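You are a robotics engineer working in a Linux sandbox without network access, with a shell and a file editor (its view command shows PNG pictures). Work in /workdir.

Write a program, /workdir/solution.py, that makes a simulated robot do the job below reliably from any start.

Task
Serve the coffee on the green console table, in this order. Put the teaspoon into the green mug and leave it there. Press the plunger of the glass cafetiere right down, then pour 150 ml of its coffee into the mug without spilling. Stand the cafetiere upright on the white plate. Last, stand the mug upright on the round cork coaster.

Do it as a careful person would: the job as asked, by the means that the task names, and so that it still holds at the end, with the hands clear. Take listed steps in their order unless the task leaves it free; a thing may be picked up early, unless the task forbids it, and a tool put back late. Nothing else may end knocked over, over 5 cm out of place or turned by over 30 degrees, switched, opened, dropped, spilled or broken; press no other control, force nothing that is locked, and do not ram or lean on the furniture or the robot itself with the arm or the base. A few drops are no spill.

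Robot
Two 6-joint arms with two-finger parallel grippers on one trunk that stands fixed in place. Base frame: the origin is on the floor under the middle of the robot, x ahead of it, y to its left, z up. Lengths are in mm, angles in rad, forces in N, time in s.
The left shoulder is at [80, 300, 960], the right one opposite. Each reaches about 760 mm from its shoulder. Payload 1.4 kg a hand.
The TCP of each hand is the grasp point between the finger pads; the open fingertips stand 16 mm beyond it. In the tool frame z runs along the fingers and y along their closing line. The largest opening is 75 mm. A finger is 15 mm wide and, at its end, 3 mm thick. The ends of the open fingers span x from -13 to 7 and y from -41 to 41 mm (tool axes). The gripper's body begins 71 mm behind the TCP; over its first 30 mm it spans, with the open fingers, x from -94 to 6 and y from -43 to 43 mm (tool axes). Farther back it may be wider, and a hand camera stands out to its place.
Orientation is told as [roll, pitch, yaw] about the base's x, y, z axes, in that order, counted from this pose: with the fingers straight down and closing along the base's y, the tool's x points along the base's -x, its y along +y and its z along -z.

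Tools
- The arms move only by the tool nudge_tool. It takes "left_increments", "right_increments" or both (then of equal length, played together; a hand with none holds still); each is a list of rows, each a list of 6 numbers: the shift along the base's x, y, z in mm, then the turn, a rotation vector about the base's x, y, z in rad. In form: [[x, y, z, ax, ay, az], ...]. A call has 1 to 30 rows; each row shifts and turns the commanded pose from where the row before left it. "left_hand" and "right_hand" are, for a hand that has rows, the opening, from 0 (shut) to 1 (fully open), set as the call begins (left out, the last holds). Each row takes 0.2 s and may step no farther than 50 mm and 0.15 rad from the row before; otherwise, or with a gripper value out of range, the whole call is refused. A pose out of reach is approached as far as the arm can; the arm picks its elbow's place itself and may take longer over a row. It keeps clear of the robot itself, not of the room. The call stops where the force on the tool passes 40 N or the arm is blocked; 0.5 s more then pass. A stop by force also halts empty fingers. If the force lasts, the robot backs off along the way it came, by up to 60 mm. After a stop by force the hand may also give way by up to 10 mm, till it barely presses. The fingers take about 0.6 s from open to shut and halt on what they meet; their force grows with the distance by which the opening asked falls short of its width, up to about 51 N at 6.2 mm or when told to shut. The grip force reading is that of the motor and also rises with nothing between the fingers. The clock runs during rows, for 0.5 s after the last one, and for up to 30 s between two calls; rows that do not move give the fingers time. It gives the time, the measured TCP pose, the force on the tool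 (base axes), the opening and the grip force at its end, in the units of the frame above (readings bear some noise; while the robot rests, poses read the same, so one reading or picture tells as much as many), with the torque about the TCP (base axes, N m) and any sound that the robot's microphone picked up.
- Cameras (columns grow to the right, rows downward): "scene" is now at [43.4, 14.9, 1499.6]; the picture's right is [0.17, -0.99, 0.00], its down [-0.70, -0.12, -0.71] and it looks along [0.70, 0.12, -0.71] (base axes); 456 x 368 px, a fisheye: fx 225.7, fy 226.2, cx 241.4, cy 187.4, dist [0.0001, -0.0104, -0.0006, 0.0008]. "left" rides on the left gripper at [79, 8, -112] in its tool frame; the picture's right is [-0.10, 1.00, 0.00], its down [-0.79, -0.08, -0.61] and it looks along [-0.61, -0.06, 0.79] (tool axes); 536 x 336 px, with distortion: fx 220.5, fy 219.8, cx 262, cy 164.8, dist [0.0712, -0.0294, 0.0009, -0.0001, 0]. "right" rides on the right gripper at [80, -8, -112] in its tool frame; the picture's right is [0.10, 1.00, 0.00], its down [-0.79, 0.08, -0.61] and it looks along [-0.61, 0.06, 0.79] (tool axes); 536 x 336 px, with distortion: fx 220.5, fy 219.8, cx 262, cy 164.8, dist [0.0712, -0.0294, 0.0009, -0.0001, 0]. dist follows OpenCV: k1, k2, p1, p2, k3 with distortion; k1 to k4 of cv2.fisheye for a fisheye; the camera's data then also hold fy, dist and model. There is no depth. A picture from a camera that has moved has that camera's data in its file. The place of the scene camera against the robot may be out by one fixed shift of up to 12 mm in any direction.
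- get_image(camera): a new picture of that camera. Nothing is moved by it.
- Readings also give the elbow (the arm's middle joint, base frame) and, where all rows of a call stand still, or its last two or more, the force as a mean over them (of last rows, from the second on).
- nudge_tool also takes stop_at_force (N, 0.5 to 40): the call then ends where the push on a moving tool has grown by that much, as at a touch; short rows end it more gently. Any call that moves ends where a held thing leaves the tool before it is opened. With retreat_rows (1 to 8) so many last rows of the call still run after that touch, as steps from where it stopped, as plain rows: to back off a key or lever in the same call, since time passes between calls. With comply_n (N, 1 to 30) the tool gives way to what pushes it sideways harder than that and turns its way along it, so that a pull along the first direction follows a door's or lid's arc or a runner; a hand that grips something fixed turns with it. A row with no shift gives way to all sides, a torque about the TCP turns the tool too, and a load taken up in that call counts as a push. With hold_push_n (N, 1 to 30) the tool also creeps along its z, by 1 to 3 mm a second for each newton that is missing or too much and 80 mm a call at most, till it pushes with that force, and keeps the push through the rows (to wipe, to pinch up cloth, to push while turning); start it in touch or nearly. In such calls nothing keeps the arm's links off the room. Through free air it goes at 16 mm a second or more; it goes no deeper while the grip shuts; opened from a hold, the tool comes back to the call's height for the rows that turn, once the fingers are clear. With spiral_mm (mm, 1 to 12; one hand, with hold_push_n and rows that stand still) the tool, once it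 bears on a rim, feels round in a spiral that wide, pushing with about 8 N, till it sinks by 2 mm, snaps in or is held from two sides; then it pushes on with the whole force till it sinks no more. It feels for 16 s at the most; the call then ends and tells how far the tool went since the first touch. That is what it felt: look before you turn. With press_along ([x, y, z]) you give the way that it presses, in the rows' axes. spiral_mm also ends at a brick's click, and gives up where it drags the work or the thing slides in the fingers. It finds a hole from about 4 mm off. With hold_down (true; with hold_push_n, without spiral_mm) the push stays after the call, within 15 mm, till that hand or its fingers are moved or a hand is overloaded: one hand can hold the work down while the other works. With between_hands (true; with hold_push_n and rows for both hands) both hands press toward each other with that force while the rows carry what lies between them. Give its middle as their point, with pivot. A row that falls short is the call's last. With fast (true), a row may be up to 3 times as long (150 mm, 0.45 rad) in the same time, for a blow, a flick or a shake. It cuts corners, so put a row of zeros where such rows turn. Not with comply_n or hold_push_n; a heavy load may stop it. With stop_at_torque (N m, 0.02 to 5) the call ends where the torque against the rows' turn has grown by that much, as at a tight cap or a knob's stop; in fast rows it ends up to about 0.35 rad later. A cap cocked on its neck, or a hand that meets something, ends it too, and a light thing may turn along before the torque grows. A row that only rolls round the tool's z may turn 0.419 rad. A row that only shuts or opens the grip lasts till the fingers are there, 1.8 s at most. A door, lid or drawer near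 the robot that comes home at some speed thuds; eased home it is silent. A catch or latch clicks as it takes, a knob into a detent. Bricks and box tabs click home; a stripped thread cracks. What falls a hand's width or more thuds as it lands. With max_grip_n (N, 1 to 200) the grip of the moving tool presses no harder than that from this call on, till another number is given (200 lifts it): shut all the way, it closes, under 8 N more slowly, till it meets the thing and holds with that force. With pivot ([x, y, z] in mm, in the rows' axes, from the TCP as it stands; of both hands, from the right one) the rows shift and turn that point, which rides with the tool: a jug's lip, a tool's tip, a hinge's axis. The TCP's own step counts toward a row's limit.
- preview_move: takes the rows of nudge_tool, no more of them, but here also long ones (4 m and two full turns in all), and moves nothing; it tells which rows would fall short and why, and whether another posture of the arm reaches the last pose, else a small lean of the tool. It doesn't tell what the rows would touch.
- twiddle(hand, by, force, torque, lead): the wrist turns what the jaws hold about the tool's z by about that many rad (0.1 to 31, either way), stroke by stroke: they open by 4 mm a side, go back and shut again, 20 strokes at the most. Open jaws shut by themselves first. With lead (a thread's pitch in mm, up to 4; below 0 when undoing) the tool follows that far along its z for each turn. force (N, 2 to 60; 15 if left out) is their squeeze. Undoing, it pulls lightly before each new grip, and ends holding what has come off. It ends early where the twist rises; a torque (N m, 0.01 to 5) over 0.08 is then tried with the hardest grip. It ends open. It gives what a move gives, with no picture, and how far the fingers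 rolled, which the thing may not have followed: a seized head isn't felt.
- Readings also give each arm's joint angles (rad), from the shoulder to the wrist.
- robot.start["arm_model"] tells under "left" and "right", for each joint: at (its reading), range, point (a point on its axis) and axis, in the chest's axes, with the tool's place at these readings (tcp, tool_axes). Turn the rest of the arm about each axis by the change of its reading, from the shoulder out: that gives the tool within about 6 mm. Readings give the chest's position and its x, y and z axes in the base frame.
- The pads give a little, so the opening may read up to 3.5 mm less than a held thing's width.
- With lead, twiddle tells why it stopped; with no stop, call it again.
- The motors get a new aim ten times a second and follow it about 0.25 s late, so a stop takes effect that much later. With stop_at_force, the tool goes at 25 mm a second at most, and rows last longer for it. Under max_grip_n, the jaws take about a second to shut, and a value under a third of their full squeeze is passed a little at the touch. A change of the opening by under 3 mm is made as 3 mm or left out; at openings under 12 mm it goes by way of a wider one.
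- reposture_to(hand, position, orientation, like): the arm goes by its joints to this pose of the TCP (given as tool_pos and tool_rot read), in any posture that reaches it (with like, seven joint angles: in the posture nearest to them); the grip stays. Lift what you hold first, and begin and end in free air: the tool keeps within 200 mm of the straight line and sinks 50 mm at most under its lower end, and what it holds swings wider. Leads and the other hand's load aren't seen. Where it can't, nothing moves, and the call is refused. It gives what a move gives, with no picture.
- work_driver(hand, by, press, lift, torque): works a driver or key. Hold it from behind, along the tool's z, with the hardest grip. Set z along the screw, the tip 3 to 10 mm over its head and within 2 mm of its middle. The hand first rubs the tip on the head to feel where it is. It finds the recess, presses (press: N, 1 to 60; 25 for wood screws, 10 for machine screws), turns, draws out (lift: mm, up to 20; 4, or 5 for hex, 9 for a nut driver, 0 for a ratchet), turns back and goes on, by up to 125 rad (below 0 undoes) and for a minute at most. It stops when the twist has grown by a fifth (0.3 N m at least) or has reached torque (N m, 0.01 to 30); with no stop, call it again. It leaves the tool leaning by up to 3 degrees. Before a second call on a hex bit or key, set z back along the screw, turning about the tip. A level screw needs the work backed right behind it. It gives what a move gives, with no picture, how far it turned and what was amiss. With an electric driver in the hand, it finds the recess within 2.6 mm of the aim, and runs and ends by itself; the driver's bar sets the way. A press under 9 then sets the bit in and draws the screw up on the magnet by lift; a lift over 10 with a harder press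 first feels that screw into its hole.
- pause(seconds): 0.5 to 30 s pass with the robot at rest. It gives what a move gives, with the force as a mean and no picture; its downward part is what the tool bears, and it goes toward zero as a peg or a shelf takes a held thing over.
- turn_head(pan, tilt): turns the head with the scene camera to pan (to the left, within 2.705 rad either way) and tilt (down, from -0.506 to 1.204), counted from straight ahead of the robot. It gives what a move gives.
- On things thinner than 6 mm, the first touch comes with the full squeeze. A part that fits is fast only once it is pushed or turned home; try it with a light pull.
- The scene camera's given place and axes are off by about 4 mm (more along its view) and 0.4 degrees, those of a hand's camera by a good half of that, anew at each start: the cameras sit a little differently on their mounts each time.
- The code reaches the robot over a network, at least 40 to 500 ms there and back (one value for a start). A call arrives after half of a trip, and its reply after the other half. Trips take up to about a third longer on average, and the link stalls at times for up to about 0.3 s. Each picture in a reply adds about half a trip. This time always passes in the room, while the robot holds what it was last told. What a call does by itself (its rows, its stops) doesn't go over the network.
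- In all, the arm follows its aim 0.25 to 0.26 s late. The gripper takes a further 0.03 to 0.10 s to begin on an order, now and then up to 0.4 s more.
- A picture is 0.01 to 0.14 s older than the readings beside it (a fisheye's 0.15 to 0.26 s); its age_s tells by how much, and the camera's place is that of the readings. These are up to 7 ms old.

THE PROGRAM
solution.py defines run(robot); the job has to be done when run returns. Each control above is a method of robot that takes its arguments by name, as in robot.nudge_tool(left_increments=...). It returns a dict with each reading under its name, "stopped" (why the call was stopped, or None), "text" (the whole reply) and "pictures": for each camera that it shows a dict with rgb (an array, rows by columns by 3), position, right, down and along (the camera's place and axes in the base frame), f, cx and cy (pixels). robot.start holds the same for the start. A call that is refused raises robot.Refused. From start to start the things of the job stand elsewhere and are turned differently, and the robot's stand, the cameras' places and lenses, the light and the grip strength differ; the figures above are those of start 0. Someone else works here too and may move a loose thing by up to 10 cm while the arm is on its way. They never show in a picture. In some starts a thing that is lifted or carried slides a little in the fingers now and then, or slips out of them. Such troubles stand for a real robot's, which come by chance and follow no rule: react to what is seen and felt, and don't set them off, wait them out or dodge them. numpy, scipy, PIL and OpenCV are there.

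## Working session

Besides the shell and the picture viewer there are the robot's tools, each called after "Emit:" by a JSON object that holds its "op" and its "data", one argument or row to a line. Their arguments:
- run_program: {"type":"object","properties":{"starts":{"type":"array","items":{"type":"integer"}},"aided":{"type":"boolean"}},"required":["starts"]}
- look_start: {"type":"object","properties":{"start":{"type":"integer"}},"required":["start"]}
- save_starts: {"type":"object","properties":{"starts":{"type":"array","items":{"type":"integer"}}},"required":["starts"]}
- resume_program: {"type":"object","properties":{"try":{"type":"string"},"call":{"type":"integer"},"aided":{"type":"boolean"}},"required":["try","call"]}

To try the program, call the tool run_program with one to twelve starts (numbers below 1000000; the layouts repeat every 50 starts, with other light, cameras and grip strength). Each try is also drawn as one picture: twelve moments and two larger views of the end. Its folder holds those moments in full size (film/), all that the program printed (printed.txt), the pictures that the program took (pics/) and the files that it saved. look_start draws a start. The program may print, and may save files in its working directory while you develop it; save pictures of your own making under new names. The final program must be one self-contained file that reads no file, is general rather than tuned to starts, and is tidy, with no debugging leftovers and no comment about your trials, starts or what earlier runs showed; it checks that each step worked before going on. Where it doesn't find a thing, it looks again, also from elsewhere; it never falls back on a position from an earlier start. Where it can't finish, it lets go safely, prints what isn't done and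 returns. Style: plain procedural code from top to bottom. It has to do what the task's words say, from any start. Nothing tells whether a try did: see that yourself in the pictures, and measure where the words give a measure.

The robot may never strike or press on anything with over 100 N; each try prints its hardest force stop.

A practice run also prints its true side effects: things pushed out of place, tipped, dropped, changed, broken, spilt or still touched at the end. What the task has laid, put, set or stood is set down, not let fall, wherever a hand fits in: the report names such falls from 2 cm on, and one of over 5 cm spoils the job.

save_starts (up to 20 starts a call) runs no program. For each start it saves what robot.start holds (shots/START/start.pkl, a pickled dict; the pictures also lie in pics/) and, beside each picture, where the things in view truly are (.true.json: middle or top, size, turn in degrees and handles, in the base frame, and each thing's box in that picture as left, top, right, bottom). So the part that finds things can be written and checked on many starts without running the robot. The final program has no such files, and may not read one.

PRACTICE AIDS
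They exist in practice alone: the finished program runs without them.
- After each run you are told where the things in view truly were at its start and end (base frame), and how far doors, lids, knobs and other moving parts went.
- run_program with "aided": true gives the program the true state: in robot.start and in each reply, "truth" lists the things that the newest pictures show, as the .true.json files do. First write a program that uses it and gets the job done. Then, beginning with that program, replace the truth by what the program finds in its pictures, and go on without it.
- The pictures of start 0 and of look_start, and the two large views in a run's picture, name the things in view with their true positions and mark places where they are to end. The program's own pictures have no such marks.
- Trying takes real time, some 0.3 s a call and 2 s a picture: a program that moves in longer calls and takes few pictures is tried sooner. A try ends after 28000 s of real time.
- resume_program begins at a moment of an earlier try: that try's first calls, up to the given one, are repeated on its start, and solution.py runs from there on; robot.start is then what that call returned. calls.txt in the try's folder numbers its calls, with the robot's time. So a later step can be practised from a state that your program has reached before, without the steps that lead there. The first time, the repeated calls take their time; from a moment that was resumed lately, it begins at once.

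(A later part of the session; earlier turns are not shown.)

Emit:
{"op": "run_program", "data": {
  "starts": [110,111,126,138,143,101,103,104,106,107,109,112]
}}

```text
start 110: the program ran to its end; ended at 469 s after 252 calls; force stops 0; side effects: green mug tipped; teaspoon on the floor; coaster on the floor; spilled 151 ml or g; coaster was pushed out of place; something was spilt; picture: runs/036_start110/film.png
truly, at the start (base frame, mm): teaspoon middle [395.0, 107.0, 919.0], turned -180.0 degrees; green mug middle [545.0, 106.0, 962.0], turned 63.0 degrees; cafetiere plunger middle [434.0, -54.0, 1115.0], slid to 0.2 (shut 0.0, open 118.0); cafetiere middle [406.0, -57.0, 996.0], turned -173.0 degrees; side plate middle [415.0, -339.0, 922.0], turned -90.0 degrees; coaster middle [426.0, 343.0, 915.0], turned -6.0 degrees; left console drawer middle [497.0, 176.0, 808.0], slid to 0.0 (shut 0.0, open 270.0); right console drawer middle [497.0, -457.0, 808.0], slid to 0.0 (shut 0.0, open 270.0); blender dial middle [591.0, -568.0, 986.0], turned to 0.0 degrees (shut 0.0, open 90.0); cafetiere lid middle [434.0, -54.0, 1094.0], turned -173.0 degrees; grey cookbook middle [680.0, -440.0, 1054.0], turned -180.0 degrees; black cookbook middle [682.0, -400.0, 1058.0], turned -180.0 degrees
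truly, at the end (base frame, mm): cafetiere plunger middle [421.0, -342.0, 1004.0], slid to 118.0 (shut 0.0, open 118.0); cafetiere middle [440.0, -363.0, 1002.0], turned -47.0 degrees; side plate middle [415.0, -339.0, 922.0], turned -90.0 degrees; cafetiere lid middle [421.0, -342.0, 1100.0], turned -47.0 degrees; blender dial middle [591.0, -568.0, 986.0], turned to 0.0 degrees (shut 0.0, open 90.0); right console drawer middle [497.0, -457.0, 808.0], slid to 0.0 (shut 0.0, open 270.0); grey cookbook middle [680.0, -440.0, 1054.0], turned -180.0 degrees; black cookbook middle [682.0, -400.0, 1058.0], turned -180.0 degrees; red cookbook middle [684.0, -360.0, 1051.0], turned -180.0 degrees; white cookbook middle [687.0, -326.0, 1041.0], turned -180.0 degrees; cream cookbook middle [688.0, -299.0, 1039.0], turned -180.0 degrees; blender rotor middle [688.0, -568.0, 1099.0], turned to -0.0 degrees (shut 0.0, open 360.0); blender jug middle [660.0, -574.0, 1195.0], turned -168.0 degrees; left console drawer middle [497.0, 176.0, 808.0], slid to 0.0 (shut 0.0, open 270.0); blender middle [688.0, -568.0, 1000.0], turned -90.0 degrees; recipe notebook middle [707.0, -272.0, 1014.0], turned -180.0 degrees
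truly, parts that move: cafetiere plunger slides from 0 (shut) to 118 (open) mm: 0.2 at the start, 0.2 to 118 on the way, 118 at the end; left console drawer slides from 0 (shut) to 270 (open) mm: 0 at the start, 0 to 0 on the way, 0 at the end; right console drawer slides from 0 (shut) to 270 (open) mm: 0 at the start, 0 to 0 on the way, 0 at the end; blender dial turns from 0 (shut) to 90 (open) degrees: 0 at the start, 0 to 0 on the way, 0 at the end; middle console drawer slides from 0 (shut) to 270 (open) mm: 0 at the start, 0 to 0 on the way, 0 at the end; blender rotor turns from 0 (shut) to 360 (open) degrees: -0 at the start, -0 to -0 on the way, -0 at the end
Not done: the mug is not on the coaster.

start 111: the program ran to its end; ended at 360 s after 193 calls; force stops 0; side effects: none; picture: runs/036_start111/film.png
truly, at the start (base frame, mm): teaspoon middle [434.0, 69.0, 919.0], turned -62.0 degrees; green mug middle [609.0, 84.0, 962.0], turned -16.0 degrees; cafetiere plunger middle [601.0, -83.0, 1115.0], slid to 0.2 (shut 0.0, open 118.0); cafetiere middle [583.0, -104.0, 996.0], turned -131.0 degrees; side plate middle [492.0, -344.0, 922.0], turned 12.0 degrees; coaster middle [450.0, 291.0, 915.0], turned -9.0 degrees; middle console drawer middle [547.0, -190.0, 808.0], slid to 0.0 (shut 0.0, open 270.0); left console drawer middle [547.0, 126.0, 808.0], slid to 0.0 (shut 0.0, open 270.0); right console drawer middle [547.0, -507.0, 808.0], slid to 0.0 (shut 0.0, open 270.0); cafetiere lid middle [601.0, -83.0, 1094.0], turned -131.0 degrees; colander middle [590.0, 145.0, 604.0], turned -145.0 degrees; mixing bowl middle [590.0, 145.0, 578.0], turned -180.0 degrees
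truly, at the end (base frame, mm): teaspoon middle [479.0, 293.0, 990.0], turned -173.0 degrees; green mug middle [473.0, 294.0, 968.0], turned 8.0 degrees; cafetiere plunger middle [495.0, -349.0, 1004.0], slid to 118.0 (shut 0.0, open 118.0); cafetiere middle [515.0, -369.0, 1002.0], turned -46.0 degrees; side plate middle [492.0, -344.0, 922.0], turned 12.0 degrees; coaster middle [450.0, 291.0, 915.0], turned -9.0 degrees; cafetiere lid middle [495.0, -349.0, 1100.0], turned -46.0 degrees; right console drawer middle [547.0, -507.0, 808.0], slid to 0.0 (shut 0.0, open 270.0); blender dial middle [641.0, -618.0, 986.0], turned to 0.0 degrees (shut 0.0, open 90.0); black cookbook middle [732.0, -450.0, 1058.0], turned -180.0 degrees; red cookbook middle [734.0, -410.0, 1051.0], turned -180.0 degrees; grey cookbook middle [730.0, -490.0, 1054.0], turned -180.0 degrees; middle console drawer middle [547.0, -190.0, 808.0], slid to 0.0 (shut 0.0, open 270.0); white cookbook middle [737.0, -376.0, 1041.0], turned -180.0 degrees
truly, parts that move: cafetiere plunger slides from 0 (shut) to 118 (open) mm: 0.2 at the start, 0.2 to 118 on the way, 118 at the end; middle console drawer slides from 0 (shut) to 270 (open) mm: 0 at the start, 0 to 0 on the way, 0 at the end; left console drawer slides from 0 (shut) to 270 (open) mm: 0 at the start, 0 to 0 on the way, 0 at the end; right console drawer slides from 0 (shut) to 270 (open) mm: 0 at the start, 0 to 0 on the way, 0 at the end; blender dial turns from 0 (shut) to 90 (open) degrees: 0 at the start, 0 to 0 on the way, 0 at the end; blender rotor turns from 0 (shut) to 360 (open) degrees: -0 at the start, -0 to -0 on the way, -0 at the end

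start 126: the program ran to its end; ended at 418 s after 232 calls; force stops 0; side effects: none; picture: runs/036_start126/film.png
truly, at the start (base frame, mm): teaspoon middle [431.0, 72.0, 919.0], turned -77.0 degrees; green mug middle [568.0, 173.0, 962.0], turned 50.0 degrees; cafetiere plunger middle [546.0, -4.0, 1115.0], slid to 0.2 (shut 0.0, open 118.0); cafetiere middle [570.0, -18.0, 996.0], turned -30.0 degrees; side plate middle [501.0, -345.0, 922.0], turned 94.0 degrees; coaster middle [547.0, 360.0, 915.0], turned -22.0 degrees; left console drawer middle [547.0, 176.0, 808.0], slid to 0.0 (shut 0.0, open 270.0); right console drawer middle [547.0, -457.0, 808.0], slid to 0.0 (shut 0.0, open 270.0); middle console drawer middle [547.0, -140.0, 808.0], slid to 0.0 (shut 0.0, open 270.0); colander middle [590.0, 195.0, 604.0], turned -145.0 degrees; mixing bowl middle [590.0, 195.0, 578.0], turned -180.0 degrees; cafetiere lid middle [546.0, -4.0, 1094.0], turned -30.0 degrees; blender dial middle [641.0, -568.0, 986.0], turned to 0.0 degrees (shut 0.0, open 90.0)
truly, at the end (base frame, mm): teaspoon middle [570.0, 355.0, 987.0], turned -170.0 degrees; green mug middle [561.0, 372.0, 968.0], turned 51.0 degrees; cafetiere plunger middle [505.0, -351.0, 1004.0], slid to 118.0 (shut 0.0, open 118.0); cafetiere middle [524.0, -371.0, 1002.0], turned -48.0 degrees; side plate middle [501.0, -345.0, 922.0], turned 94.0 degrees; coaster middle [547.0, 360.0, 915.0], turned -22.0 degrees; cafetiere lid middle [505.0, -351.0, 1100.0], turned -48.0 degrees; right console drawer middle [547.0, -457.0, 808.0], slid to 0.0 (shut 0.0, open 270.0); blender dial middle [641.0, -568.0, 986.0], turned to 0.0 degrees (shut 0.0, open 90.0); grey cookbook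 middle [730.0, -440.0, 1054.0], turned -180.0 degrees; black cookbook middle [732.0, -400.0, 1058.0], turned -180.0 degrees; red cookbook middle [734.0, -360.0, 1051.0], turned -180.0 degrees; left console drawer middle [547.0, 176.0, 808.0], slid to 0.0 (shut 0.0, open 270.0); white cookbook middle [737.0, -326.0, 1041.0], turned -180.0 degrees; cream cookbook middle [738.0, -299.0, 1039.0], turned -180.0 degrees
truly, parts that move: cafetiere plunger slides from 0 (shut) to 118 (open) mm: 0.2 at the start, 0.2 to 118 on the way, 118 at the end; left console drawer slides from 0 (shut) to 270 (open) mm: 0 at the start, 0 to 0 on the way, 0 at the end; right console drawer slides from 0 (shut) to 270 (open) mm: 0 at the start, 0 to 0 on the way, 0 at the end; middle console drawer slides from 0 (shut) to 270 (open) mm: 0 at the start, 0 to 0 on the way, 0 at the end; blender dial turns from 0 (shut) to 90 (open) degrees: 0 at the start, 0 to 0 on the way, 0 at the end; blender rotor turns from 0 (shut) to 360 (open) degrees: -0 at the start, -0 to -0 on the way, -0 at the end

start 138: the program ran to its end; ended at 449 s after 245 calls; force stops 0; side effects: none; picture: runs/036_start138/film.png
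truly, at the start (base frame, mm): teaspoon middle [465.0, 92.0, 919.0], turned -85.0 degrees; green mug middle [580.0, 110.0, 962.0], turned -74.0 degrees; cafetiere plunger middle [605.0, -30.0, 1115.0], slid to 0.2 (shut 0.0, open 118.0); cafetiere middle [633.0, -32.0, 996.0], turned -4.0 degrees; side plate middle [534.0, -335.0, 922.0], turned -108.0 degrees; coaster middle [631.0, 319.0, 915.0], turned -171.0 degrees; left console drawer middle [597.0, 176.0, 808.0], slid to 0.0 (shut 0.0, open 270.0); middle console drawer middle [597.0, -140.0, 808.0], slid to 0.0 (shut 0.0, open 270.0); right console drawer middle [597.0, -457.0, 808.0], slid to 0.0 (shut 0.0, open 270.0)
truly, at the end (base frame, mm): teaspoon middle [625.0, 330.0, 982.0], turned -57.0 degrees; green mug middle [645.0, 325.0, 968.0], turned 11.0 degrees; cafetiere plunger middle [537.0, -339.0, 1004.0], slid to 118.0 (shut 0.0, open 118.0); cafetiere middle [557.0, -359.0, 1002.0], turned -45.0 degrees; side plate middle [534.0, -335.0, 922.0], turned -108.0 degrees; coaster middle [631.0, 319.0, 915.0], turned -171.0 degrees; cafetiere lid middle [537.0, -339.0, 1100.0], turned -46.0 degrees; right console drawer middle [597.0, -457.0, 808.0], slid to 0.0 (shut 0.0, open 270.0); blender dial middle [691.0, -568.0, 986.0], turned to 0.0 degrees (shut 0.0, open 90.0)
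truly, parts that move: cafetiere plunger slides from 0 (shut) to 118 (open) mm: 0.2 at the start, 0.2 to 118 on the way, 118 at the end; left console drawer slides from 0 (shut) to 270 (open) mm: 0 at the start, 0 to 0 on the way, 0 at the end; middle console drawer slides from 0 (shut) to 270 (open) mm: 0 at the start, 0 to 0 on the way, 0 at the end; right console drawer slides from 0 (shut) to 270 (open) mm: 0 at the start, 0 to 0 on the way, 0 at the end; blender dial turns from 0 (shut) to 90 (open) degrees: 0 at the start, 0 to 0 on the way, 0 at the end; blender rotor turns from 0 (shut) to 360 (open) degrees: -0 at the start, -0 to -0 on the way, -0 at the end

start 143: the program ran to its end; ended at 385 s after 225 calls; force stops 0; side effects: none; picture: runs/036_start143/film.png
truly, at the start (base frame, mm): teaspoon middle [599.0, 56.0, 919.0], turned 13.0 degrees; green mug middle [539.0, 183.0, 962.0], turned 81.0 degrees; cafetiere plunger middle [531.0, -96.0, 1115.0], slid to 0.2 (shut 0.0, open 118.0); cafetiere middle [512.0, -116.0, 996.0], turned -134.0 degrees; side plate middle [528.0, -365.0, 922.0], turned -92.0 degrees; coaster middle [706.0, 266.0, 915.0], turned 167.0 degrees; middle console drawer middle [597.0, -190.0, 808.0], slid to 0.0 (shut 0.0, open 270.0); left console drawer middle [597.0, 126.0, 808.0], slid to 0.0 (shut 0.0, open 270.0); right console drawer middle [597.0, -507.0, 808.0], slid to 0.0 (shut 0.0, open 270.0); cafetiere lid middle [531.0, -96.0, 1094.0], turned -134.0 degrees
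truly, at the end (base frame, mm): teaspoon middle [729.0, 269.0, 987.0], turned -164.0 degrees; green mug middle [710.0, 286.0, 968.0], turned 85.0 degrees; cafetiere plunger middle [534.0, -378.0, 1006.0], slid to 118.0 (shut 0.0, open 118.0); cafetiere middle [555.0, -396.0, 1004.0], turned -41.0 degrees; side plate middle [528.0, -365.0, 922.0], turned -92.0 degrees; coaster middle [706.0, 266.0, 915.0], turned 167.0 degrees; cafetiere lid middle [535.0, -374.0, 1102.0], turned -41.0 degrees; right console drawer middle [597.0, -507.0, 808.0], slid to 0.0 (shut 0.0, open 270.0); blender dial middle [691.0, -618.0, 986.0], turned to 0.0 degrees (shut 0.0, open 90.0)
truly, parts that move: cafetiere plunger slides from 0 (shut) to 118 (open) mm: 0.2 at the start, 0.2 to 118 on the way, 118 at the end; middle console drawer slides from 0 (shut) to 270 (open) mm: 0 at the start, 0 to 0 on the way, 0 at the end; left console drawer slides from 0 (shut) to 270 (open) mm: 0 at the start, 0 to 0 on the way, 0 at the end; right console drawer slides from 0 (shut) to 270 (open) mm: 0 at the start, 0 to 0 on the way, 0 at the end; blender dial turns from 0 (shut) to 90 (open) degrees: 0 at the start, 0 to 0 on the way, 0 at the end; blender rotor turns from 0 (shut) to 360 (open) degrees: -0 at the start, -0 to -0 on the way, -0 at the end

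start 101: the program ran to its end; ended at 416 s after 190 calls; force stops 0; side effects: none; picture: runs/036_start101/film.png
truly, at the start (base frame, mm): teaspoon middle [443.0, 44.0, 919.0], turned -87.0 degrees; green mug middle [586.0, 8.0, 962.0], turned -5.0 degrees; cafetiere plunger middle [526.0, -127.0, 1115.0], slid to 0.2 (shut 0.0, open 118.0); cafetiere middle [552.0, -136.0, 996.0], turned -19.0 degrees; side plate middle [488.0, -342.0, 922.0], turned -163.0 degrees; coaster middle [537.0, 172.0, 915.0], turned 107.0 degrees; middle console drawer middle [547.0, -190.0, 808.0], slid to 0.0 (shut 0.0, open 270.0); left console drawer middle [547.0, 126.0, 808.0], slid to 0.0 (shut 0.0, open 270.0); tongs middle [592.0, -145.0, 802.0], turned -180.0 degrees; cafetiere lid middle [526.0, -127.0, 1094.0], turned -19.0 degrees; right console drawer middle [547.0, -507.0, 808.0], slid to 0.0 (shut 0.0, open 270.0); colander middle [590.0, 145.0, 604.0], turned -145.0 degrees; mixing bowl middle [590.0, 145.0, 578.0], turned -180.0 degrees
truly, at the end (base frame, mm): teaspoon middle [553.0, 168.0, 985.0], turned -168.0 degrees; green mug middle [556.0, 172.0, 968.0], turned -4.0 degrees; cafetiere plunger middle [490.0, -345.0, 1004.0], slid to 118.0 (shut 0.0, open 118.0); cafetiere middle [509.0, -365.0, 1002.0], turned -46.0 degrees; side plate middle [488.0, -342.0, 922.0], turned -163.0 degrees; coaster middle [537.0, 172.0, 915.0], turned 107.0 degrees; cafetiere lid middle [490.0, -345.0, 1100.0], turned -47.0 degrees; right console drawer middle [547.0, -507.0, 808.0], slid to 0.0 (shut 0.0, open 270.0); blender dial middle [641.0, -618.0, 986.0], turned to 0.0 degrees (shut 0.0, open 90.0); black cookbook middle [732.0,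 -450.0, 1058.0], turned -180.0 degrees; red cookbook middle [734.0, -410.0, 1051.0], turned -180.0 degrees; grey cookbook middle [730.0, -490.0, 1054.0], turned -180.0 degrees; white cookbook middle [737.0, -376.0, 1041.0], turned -180.0 degrees; middle console drawer middle [547.0, -190.0, 808.0], slid to 0.0 (shut 0.0, open 270.0); cream cookbook middle [738.0, -349.0, 1039.0], turned -180.0 degrees
truly, parts that move: cafetiere plunger slides from 0 (shut) to 118 (open) mm: 0.2 at the start, 0.2 to 118 on the way, 118 at the end; middle console drawer slides from 0 (shut) to 270 (open) mm: 0 at the start, 0 to 0 on the way, 0 at the end; left console drawer slides from 0 (shut) to 270 (open) mm: 0 at the start, 0 to 0 on the way, 0 at the end; right console drawer slides from 0 (shut) to 270 (open) mm: 0 at the start, 0 to 0 on the way, 0 at the end; blender dial turns from 0 (shut) to 90 (open) degrees: 0 at the start, 0 to 0 on the way, 0 at the end; blender rotor turns from 0 (shut) to 360 (open) degrees: -0 at the start, -0 to -0 on the way, -0 at the end

start 103: the program ran to its end; ended at 501 s after 248 calls; force stops 0; side effects: none; picture: runs/036_start103/film.png
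truly, at the start (base frame, mm): teaspoon middle [465.0, 107.0, 919.0], turned 92.0 degrees; green mug middle [620.0, 68.0, 962.0], turned -135.0 degrees; cafetiere plunger middle [578.0, -90.0, 1115.0], slid to 0.2 (shut 0.0, open 118.0); cafetiere middle [605.0, -98.0, 996.0], turned -16.0 degrees; side plate middle [560.0, -300.0, 922.0], turned -180.0 degrees; coaster middle [616.0, 339.0, 915.0], turned -7.0 degrees; middle console drawer middle [597.0, -190.0, 808.0], slid to 0.0 (shut 0.0, open 270.0); left console drawer middle [597.0, 126.0, 808.0], slid to 0.0 (shut 0.0, open 270.0); right console drawer middle [597.0, -507.0, 808.0], slid to 0.0 (shut 0.0, open 270.0); cafetiere lid middle [578.0, -90.0, 1094.0], turned -16.0 degrees
truly, at the end (base frame, mm): teaspoon middle [626.0, 347.0, 982.0], turned -173.0 degrees; green mug middle [603.0, 330.0, 968.0], turned -139.0 degrees; cafetiere plunger middle [567.0, -301.0, 1004.0], slid to 118.0 (shut 0.0, open 118.0); cafetiere middle [590.0, -317.0, 1002.0], turned -33.0 degrees; side plate middle [560.0, -300.0, 922.0], turned -180.0 degrees; coaster middle [616.0, 339.0, 915.0], turned -6.0 degrees; cafetiere lid middle [567.0, -301.0, 1100.0], turned -34.0 degrees; right console drawer middle [597.0, -507.0, 808.0], slid to 0.0 (shut 0.0, open 270.0)
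truly, parts that move: cafetiere plunger slides from 0 (shut) to 118 (open) mm: 0.2 at the start, 0.2 to 118 on the way, 118 at the end; middle console drawer slides from 0 (shut) to 270 (open) mm: 0 at the start, 0 to 0 on the way, 0 at the end; left console drawer slides from 0 (shut) to 270 (open) mm: 0 at the start, 0 to 0 on the way, 0 at the end; right console drawer slides from 0 (shut) to 270 (open) mm: 0 at the start, 0 to 0 on the way, 0 at the end; blender dial turns from 0 (shut) to 90 (open) degrees: 0 at the start, 0 to 0 on the way, 0 at the end

start 104: the program ran to its end; ended at 341 s after 202 calls; force stops 0; side effects: none; picture: runs/036_start104/film.png
truly, at the start (base frame, mm): teaspoon middle [462.0, 20.0, 919.0], turned -97.0 degrees; green mug middle [573.0, 134.0, 962.0], turned -97.0 degrees; cafetiere plunger middle [550.0, -14.0, 1115.0], slid to 0.2 (shut 0.0, open 118.0); cafetiere middle [578.0, -17.0, 996.0], turned -5.0 degrees; side plate middle [560.0, -200.0, 922.0], turned -180.0 degrees; coaster middle [592.0, 299.0, 915.0], turned -95.0 degrees; left console drawer middle [597.0, 226.0, 808.0], slid to 0.0 (shut 0.0, open 270.0); right console drawer middle [597.0, -407.0, 808.0], slid to 0.0 (shut 0.0, open 270.0); middle console drawer middle [597.0, -90.0, 808.0], slid to 0.0 (shut 0.0, open 270.0); cafetiere lid middle [550.0, -14.0, 1094.0], turned -5.0 degrees; colander middle [640.0, 245.0, 604.0], turned -145.0 degrees
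truly, at the end (base frame, mm): teaspoon middle [593.0, 308.0, 982.0], turned -86.0 degrees; green mug middle [614.0, 292.0, 968.0], turned -25.0 degrees; cafetiere plunger middle [559.0, -203.0, 1004.0], slid to 118.0 (shut 0.0, open 118.0); cafetiere middle [581.0, -221.0, 1002.0], turned -39.0 degrees; side plate middle [560.0, -200.0, 922.0], turned -180.0 degrees; coaster middle [592.0, 299.0, 915.0], turned -95.0 degrees; cafetiere lid middle [559.0, -203.0, 1100.0], turned -40.0 degrees; right console drawer middle [597.0, -407.0, 808.0], slid to 0.0 (shut 0.0, open 270.0); blender dial middle [691.0, -518.0, 986.0], turned to 0.0 degrees (shut 0.0, open 90.0); left console drawer middle [597.0, 226.0, 808.0], slid to 0.0 (shut 0.0, open 270.0)
truly, parts that move: cafetiere plunger slides from 0 (shut) to 118 (open) mm: 0.2 at the start, 0.2 to 118 on the way, 118 at the end; left console drawer slides from 0 (shut) to 270 (open) mm: 0 at the start, 0 to 0 on the way, 0 at the end; right console drawer slides from 0 (shut) to 270 (open) mm: 0 at the start, 0 to 0 on the way, 0 at the end; middle console drawer slides from 0 (shut) to 270 (open) mm: 0 at the start, 0 to 0 on the way, 0 at the end; blender dial turns from 0 (shut) to 90 (open) degrees: 0 at the start, 0 to 0 on the way, 0 at the end; blender rotor turns from 0 (shut) to 360 (open) degrees: -0 at the start, -0 to -0 on the way, -0 at the end

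start 106: the program ran to its end; ended at 347 s after 148 calls; force stops 0; side effects: none; picture: runs/036_start106/film.png
truly, at the start (base frame, mm): teaspoon middle [417.0, 50.0, 919.0], turned 104.0 degrees; green mug middle [565.0, 65.0, 962.0], turned -6.0 degrees; cafetiere plunger middle [535.0, -64.0, 1115.0], slid to 0.2 (shut 0.0, open 118.0); cafetiere middle [554.0, -84.0, 996.0], turned -47.0 degrees; side plate middle [510.0, -289.0, 922.0], turned -175.0 degrees; coaster middle [578.0, 225.0, 915.0], turned 16.0 degrees; middle console drawer middle [547.0, -190.0, 808.0], slid to 0.0 (shut 0.0, open 270.0); left console drawer middle [547.0, 126.0, 808.0], slid to 0.0 (shut 0.0, open 270.0); right console drawer middle [547.0, -507.0, 808.0], slid to 0.0 (shut 0.0, open 270.0); cafetiere lid middle [535.0, -64.0, 1094.0], turned -47.0 degrees; colander middle [590.0, 145.0, 604.0], turned -145.0 degrees; mixing bowl middle [590.0, 145.0, 578.0], turned -180.0 degrees
truly, at the end (base frame, mm): teaspoon middle [463.0, 123.0, 976.0], turned -155.0 degrees; green mug middle [472.0, 129.0, 962.0], turned 37.0 degrees; cafetiere plunger middle [535.0, -64.0, 1115.0], slid to 0.2 (shut 0.0, open 118.0); cafetiere middle [554.0, -84.0, 996.0], turned -47.0 degrees; side plate middle [510.0, -289.0, 922.0], turned -175.0 degrees; coaster middle [578.0, 225.0, 915.0], turned 16.0 degrees; right console drawer middle [547.0, -507.0, 808.0], slid to 0.0 (shut 0.0, open 270.0); blender dial middle [641.0, -618.0, 986.0], turned to 0.0 degrees (shut 0.0, open 90.0); cafetiere lid middle [535.0, -64.0, 1094.0], turned -47.0 degrees; black cookbook middle [732.0, -450.0, 1058.0], turned -180.0 degrees; red cookbook middle [734.0, -410.0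, 1051.0], turned -180.0 degrees; middle console drawer middle [547.0, -190.0, 808.0], slid to 0.0 (shut 0.0, open 270.0); grey cookbook middle [730.0, -490.0, 1054.0], turned -180.0 degrees; white cookbook middle [737.0, -376.0, 1041.0], turned -180.0 degrees; cream cookbook middle [738.0, -349.0, 1039.0], turned -180.0 degrees
truly, parts that move: cafetiere plunger slides from 0 (shut) to 118 (open) mm: 0.2 at the start, 0.2 to 0.2 on the way, 0.2 at the end; middle console drawer slides from 0 (shut) to 270 (open) mm: 0 at the start, 0 to 0 on the way, 0 at the end; left console drawer slides from 0 (shut) to 270 (open) mm: 0 at the start, 0 to 0 on the way, 0 at the end; right console drawer slides from 0 (shut) to 270 (open) mm: 0 at the start, 0 to 0 on the way, 0 at the end; blender dial turns from 0 (shut) to 90 (open) degrees: 0 at the start, 0 to 0 on the way, 0 at the end
Not done: the teaspoon is not in the mug; the plunger is not pressed down; the 150 ml are not poured; the cafetiere is not on the plate; the mug is not on the coaster.

start 107: the program ran to its end; ended at 321 s after 184 calls; force stops 0; side effects: none; picture: runs/036_start107/film.png
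truly, at the start (base frame, mm): teaspoon middle [504.0, 94.0, 919.0], turned -117.0 degrees; green mug middle [657.0, 105.0, 962.0], turned -15.0 degrees; cafetiere plunger middle [514.0, -54.0, 1115.0], slid to 0.2 (shut 0.0, open 118.0); cafetiere middle [541.0, -61.0, 996.0], turned -15.0 degrees; side plate middle [532.0, -294.0, 922.0], turned 95.0 degrees; coaster middle [666.0, 297.0, 915.0], turned 86.0 degrees; left console drawer middle [597.0, 176.0, 808.0], slid to 0.0 (shut 0.0, open 270.0); right console drawer middle [597.0, -457.0, 808.0], slid to 0.0 (shut 0.0, open 270.0); middle console drawer middle [597.0, -140.0, 808.0], slid to 0.0 (shut 0.0, open 270.0); cafetiere lid middle [514.0, -54.0, 1094.0], turned -15.0 degrees
truly, at the end (base frame, mm): teaspoon middle [678.0, 304.0, 987.0], turned -148.0 degrees; green mug middle [680.0, 299.0, 968.0], turned 14.0 degrees; cafetiere plunger middle [540.0, -301.0, 1005.0], slid to 116.5 (shut 0.0, open 118.0); cafetiere middle [563.0, -317.0, 1002.0], turned -34.0 degrees; side plate middle [532.0, -294.0, 922.0], turned 95.0 degrees; coaster middle [666.0, 297.0, 915.0], turned 86.0 degrees; cafetiere lid middle [540.0, -301.0, 1100.0], turned -34.0 degrees; right console drawer middle [597.0, -457.0, 808.0], slid to 0.0 (shut 0.0, open 270.0); blender dial middle [691.0, -568.0, 986.0], turned to 0.0 degrees (shut 0.0, open 90.0)
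truly, parts that move: cafetiere plunger slides from 0 (shut) to 118 (open) mm: 0.2 at the start, 0.2 to 118 on the way, 116.5 at the end; left console drawer slides from 0 (shut) to 270 (open) mm: 0 at the start, 0 to 0 on the way, 0 at the end; right console drawer slides from 0 (shut) to 270 (open) mm: 0 at the start, 0 to 0 on the way, 0 at the end; middle console drawer slides from 0 (shut) to 270 (open) mm: 0 at the start, 0 to 0 on the way, 0 at the end; blender dial turns from 0 (shut) to 90 (open) degrees: 0 at the start, 0 to 0 on the way, 0 at the end; blender rotor turns from 0 (shut) to 360 (open) degrees: -0 at the start, -0 to -0 on the way, -0 at the end

start 109: the program ran to its end; ended at 318 s after 184 calls; force stops 0; side effects: none; picture: runs/036_start109/film.png
truly, at the start (base frame, mm): teaspoon middle [422.0, 114.0, 919.0], turned 75.0 degrees; green mug middle [613.0, 165.0, 962.0], turned -93.0 degrees; cafetiere plunger middle [605.0, -59.0, 1115.0], slid to 0.2 (shut 0.0, open 118.0); cafetiere middle [609.0, -86.0, 996.0], turned -82.0 degrees; side plate middle [504.0, -344.0, 922.0], turned 1.0 degrees; coaster middle [569.0, 314.0, 915.0], turned 24.0 degrees; left console drawer middle [547.0, 176.0, 808.0], slid to 0.0 (shut 0.0, open 270.0); right console drawer middle [547.0, -457.0, 808.0], slid to 0.0 (shut 0.0, open 270.0); middle console drawer middle [547.0, -140.0, 808.0], slid to 0.0 (shut 0.0, open 270.0); colander middle [590.0, 195.0, 604.0], turned -145.0 degrees; mixing bowl middle [590.0, 195.0, 578.0], turned -180.0 degrees; cafetiere lid middle [605.0, -59.0, 1094.0], turned -82.0 degrees; blender dial middle [641.0, -568.0, 986.0], turned to 0.0 degrees (shut 0.0, open 90.0)
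truly, at the end (base frame, mm): teaspoon middle [568.0, 323.0, 982.0], turned -84.0 degrees; green mug middle [587.0, 306.0, 968.0], turned -30.0 degrees; cafetiere plunger middle [507.0, -348.0, 1004.0], slid to 118.0 (shut 0.0, open 118.0); cafetiere middle [527.0, -368.0, 1002.0], turned -45.0 degrees; side plate middle [504.0, -344.0, 922.0], turned 1.0 degrees; coaster middle [569.0, 314.0, 915.0], turned 24.0 degrees; cafetiere lid middle [507.0, -348.0, 1100.0], turned -45.0 degrees; right console drawer middle [547.0, -457.0, 808.0], slid to 0.0 (shut 0.0, open 270.0); blender dial middle [641.0, -568.0, 986.0], turned to 0.0 degrees (shut 0.0, open 90.0); grey cookbook middle [730.0, -440.0, 1054.0], turned -180.0 degrees; black cookbook middle [732.0, -400.0, 1058.0], turned -180.0 degrees; red cookbook middle [734.0, -360.0, 1051.0], turned -180.0 degrees; white cookbook middle [737.0, -326.0, 1041.0], turned -180.0 degrees; left console drawer middle [547.0, 176.0, 808.0], slid to 0.0 (shut 0.0, open 270.0); cream cookbook middle [738.0, -299.0, 1039.0], turned -180.0 degrees
truly, parts that move: cafetiere plunger slides from 0 (shut) to 118 (open) mm: 0.2 at the start, 0.2 to 118 on the way, 118 at the end; left console drawer slides from 0 (shut) to 270 (open) mm: 0 at the start, 0 to 0 on the way, 0 at the end; right console drawer slides from 0 (shut) to 270 (open) mm: 0 at the start, 0 to 0 on the way, 0 at the end; middle console drawer slides from 0 (shut) to 270 (open) mm: 0 at the start, 0 to 0 on the way, 0 at the end; blender dial turns from 0 (shut) to 90 (open) degrees: 0 at the start, 0 to 0 on the way, 0 at the end; blender rotor turns from 0 (shut) to 360 (open) degrees: -0 at the start, -0 to -0 on the way, -0 at the end

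start 112: the program ran to its end; ended at 329 s after 170 calls; force stops 0; side effects: none; picture: runs/036_start112/film.png
truly, at the start (base frame, mm): teaspoon middle [422.0, -15.0, 919.0], turned -87.0 degrees; green mug middle [540.0, 64.0, 962.0], turned 115.0 degrees; cafetiere plunger middle [528.0, -109.0, 1115.0], slid to 0.2 (shut 0.0, open 118.0); cafetiere middle [556.0, -111.0, 996.0], turned -4.0 degrees; side plate middle [510.0, -300.0, 922.0], turned -180.0 degrees; coaster middle [526.0, 326.0, 915.0], turned -69.0 degrees; middle console drawer middle [547.0, -190.0, 808.0], slid to 0.0 (shut 0.0, open 270.0); left console drawer middle [547.0, 126.0, 808.0], slid to 0.0 (shut 0.0, open 270.0); right console drawer middle [547.0, -507.0, 808.0], slid to 0.0 (shut 0.0, open 270.0); cafetiere lid middle [528.0, -109.0, 1094.0], turned -4.0 degrees; colander middle [590.0, 145.0, 604.0], turned -145.0 degrees; mixing bowl middle [590.0, 145.0, 578.0], turned -180.0 degrees
truly, at the end (base frame, mm): teaspoon middle [532.0, 324.0, 985.0], turned -167.0 degrees; green mug middle [508.0, 338.0, 968.0], turned 115.0 degrees; cafetiere plunger middle [514.0, -300.0, 1004.0], slid to 118.0 (shut 0.0, open 118.0); cafetiere middle [535.0, -318.0, 1002.0], turned -41.0 degrees; side plate middle [510.0, -300.0, 922.0], turned -180.0 degrees; coaster middle [526.0, 326.0, 915.0], turned -69.0 degrees; cafetiere lid middle [514.0, -300.0, 1100.0], turned -41.0 degrees; right console drawer middle [547.0, -507.0, 808.0], slid to 0.0 (shut 0.0, open 270.0); blender dial middle [641.0, -618.0, 986.0], turned to 0.0 degrees (shut 0.0, open 90.0); black cookbook middle [732.0, -450.0, 1058.0], turned -180.0 degrees; red cookbook middle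 [734.0, -410.0, 1051.0], turned -180.0 degrees; grey cookbook middle [730.0, -490.0, 1054.0], turned -180.0 degrees; white cookbook middle [737.0, -376.0, 1041.0], turned -180.0 degrees; middle console drawer middle [547.0, -190.0, 808.0], slid to 0.0 (shut 0.0, open 270.0); cream cookbook middle [738.0, -349.0, 1039.0], turned -180.0 degrees
truly, parts that move: cafetiere plunger slides from 0 (shut) to 118 (open) mm: 0.2 at the start, 0.2 to 118 on the way, 118 at the end; middle console drawer slides from 0 (shut) to 270 (open) mm: 0 at the start, 0 to 0 on the way, 0 at the end; left console drawer slides from 0 (shut) to 270 (open) mm: 0 at the start, 0 to 0 on the way, 0 at the end; right console drawer slides from 0 (shut) to 270 (open) mm: 0 at the start, 0 to 0 on the way, 0 at the end; blender dial turns from 0 (shut) to 90 (open) degrees: 0 at the start, 0 to 0 on the way, 0 at the end; blender rotor turns from 0 (shut) to 360 (open) degrees: -0 at the start, -0 to -0 on the way, -0 at the end
```

```bash
cd /workdir; ls; ls runs | tail -20; wc -l src/*.py
```

```text
__pycache__
build.sh
common.py
cs.py
dv.py
e.py
e1.py
e2.py
ed.py
elib.py
err1.py
err2.py
fr.py
kin0.py
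kp.py
lg.sh
lib0.py
mont.py
ov.py
ov2.py
pics
pl.sh
resume.txt
rp.py
runs
shots
sim.py
sim1.py
sol_023.py
solution.py
src
src_024
src_029
src_031
srch.py
start0
t.py
t10.py
t11.py
t12.py
t13.py
t14.py
t15.py
t16.py
t17.py
t18.py
t19.py
t2.py
t20.py
t21.py
t22.py
t23.py
t24.py
t25.py
t3.py
t4.py
t5.py
t6.py
t7.py
t8.py
t9.py
tab.py
uw.py
v
vis0.py
vw.py
031_start138
031_start140
031_start141
031_start143
032_start111
033_start110
034_start110
035_start110
036_start101
036_start103
036_start104
036_start106
036_start107
036_start109
036_start110
036_start111
036_start112
036_start126
036_start138
036_start143
   21 src/collect.py
   92 src/dev.py
  180 src/p1.py
  378 src/p2.py
  205 src/p3.py
  456 src/p4.py
  356 src/p5.py
  205 src/p6.py
   48 src/p9.py
    3 src/x0.py
   15 src/x1.py
   31 src/x2.py
   16 src/x3.py
   19 src/x4.py
 2025 total
```

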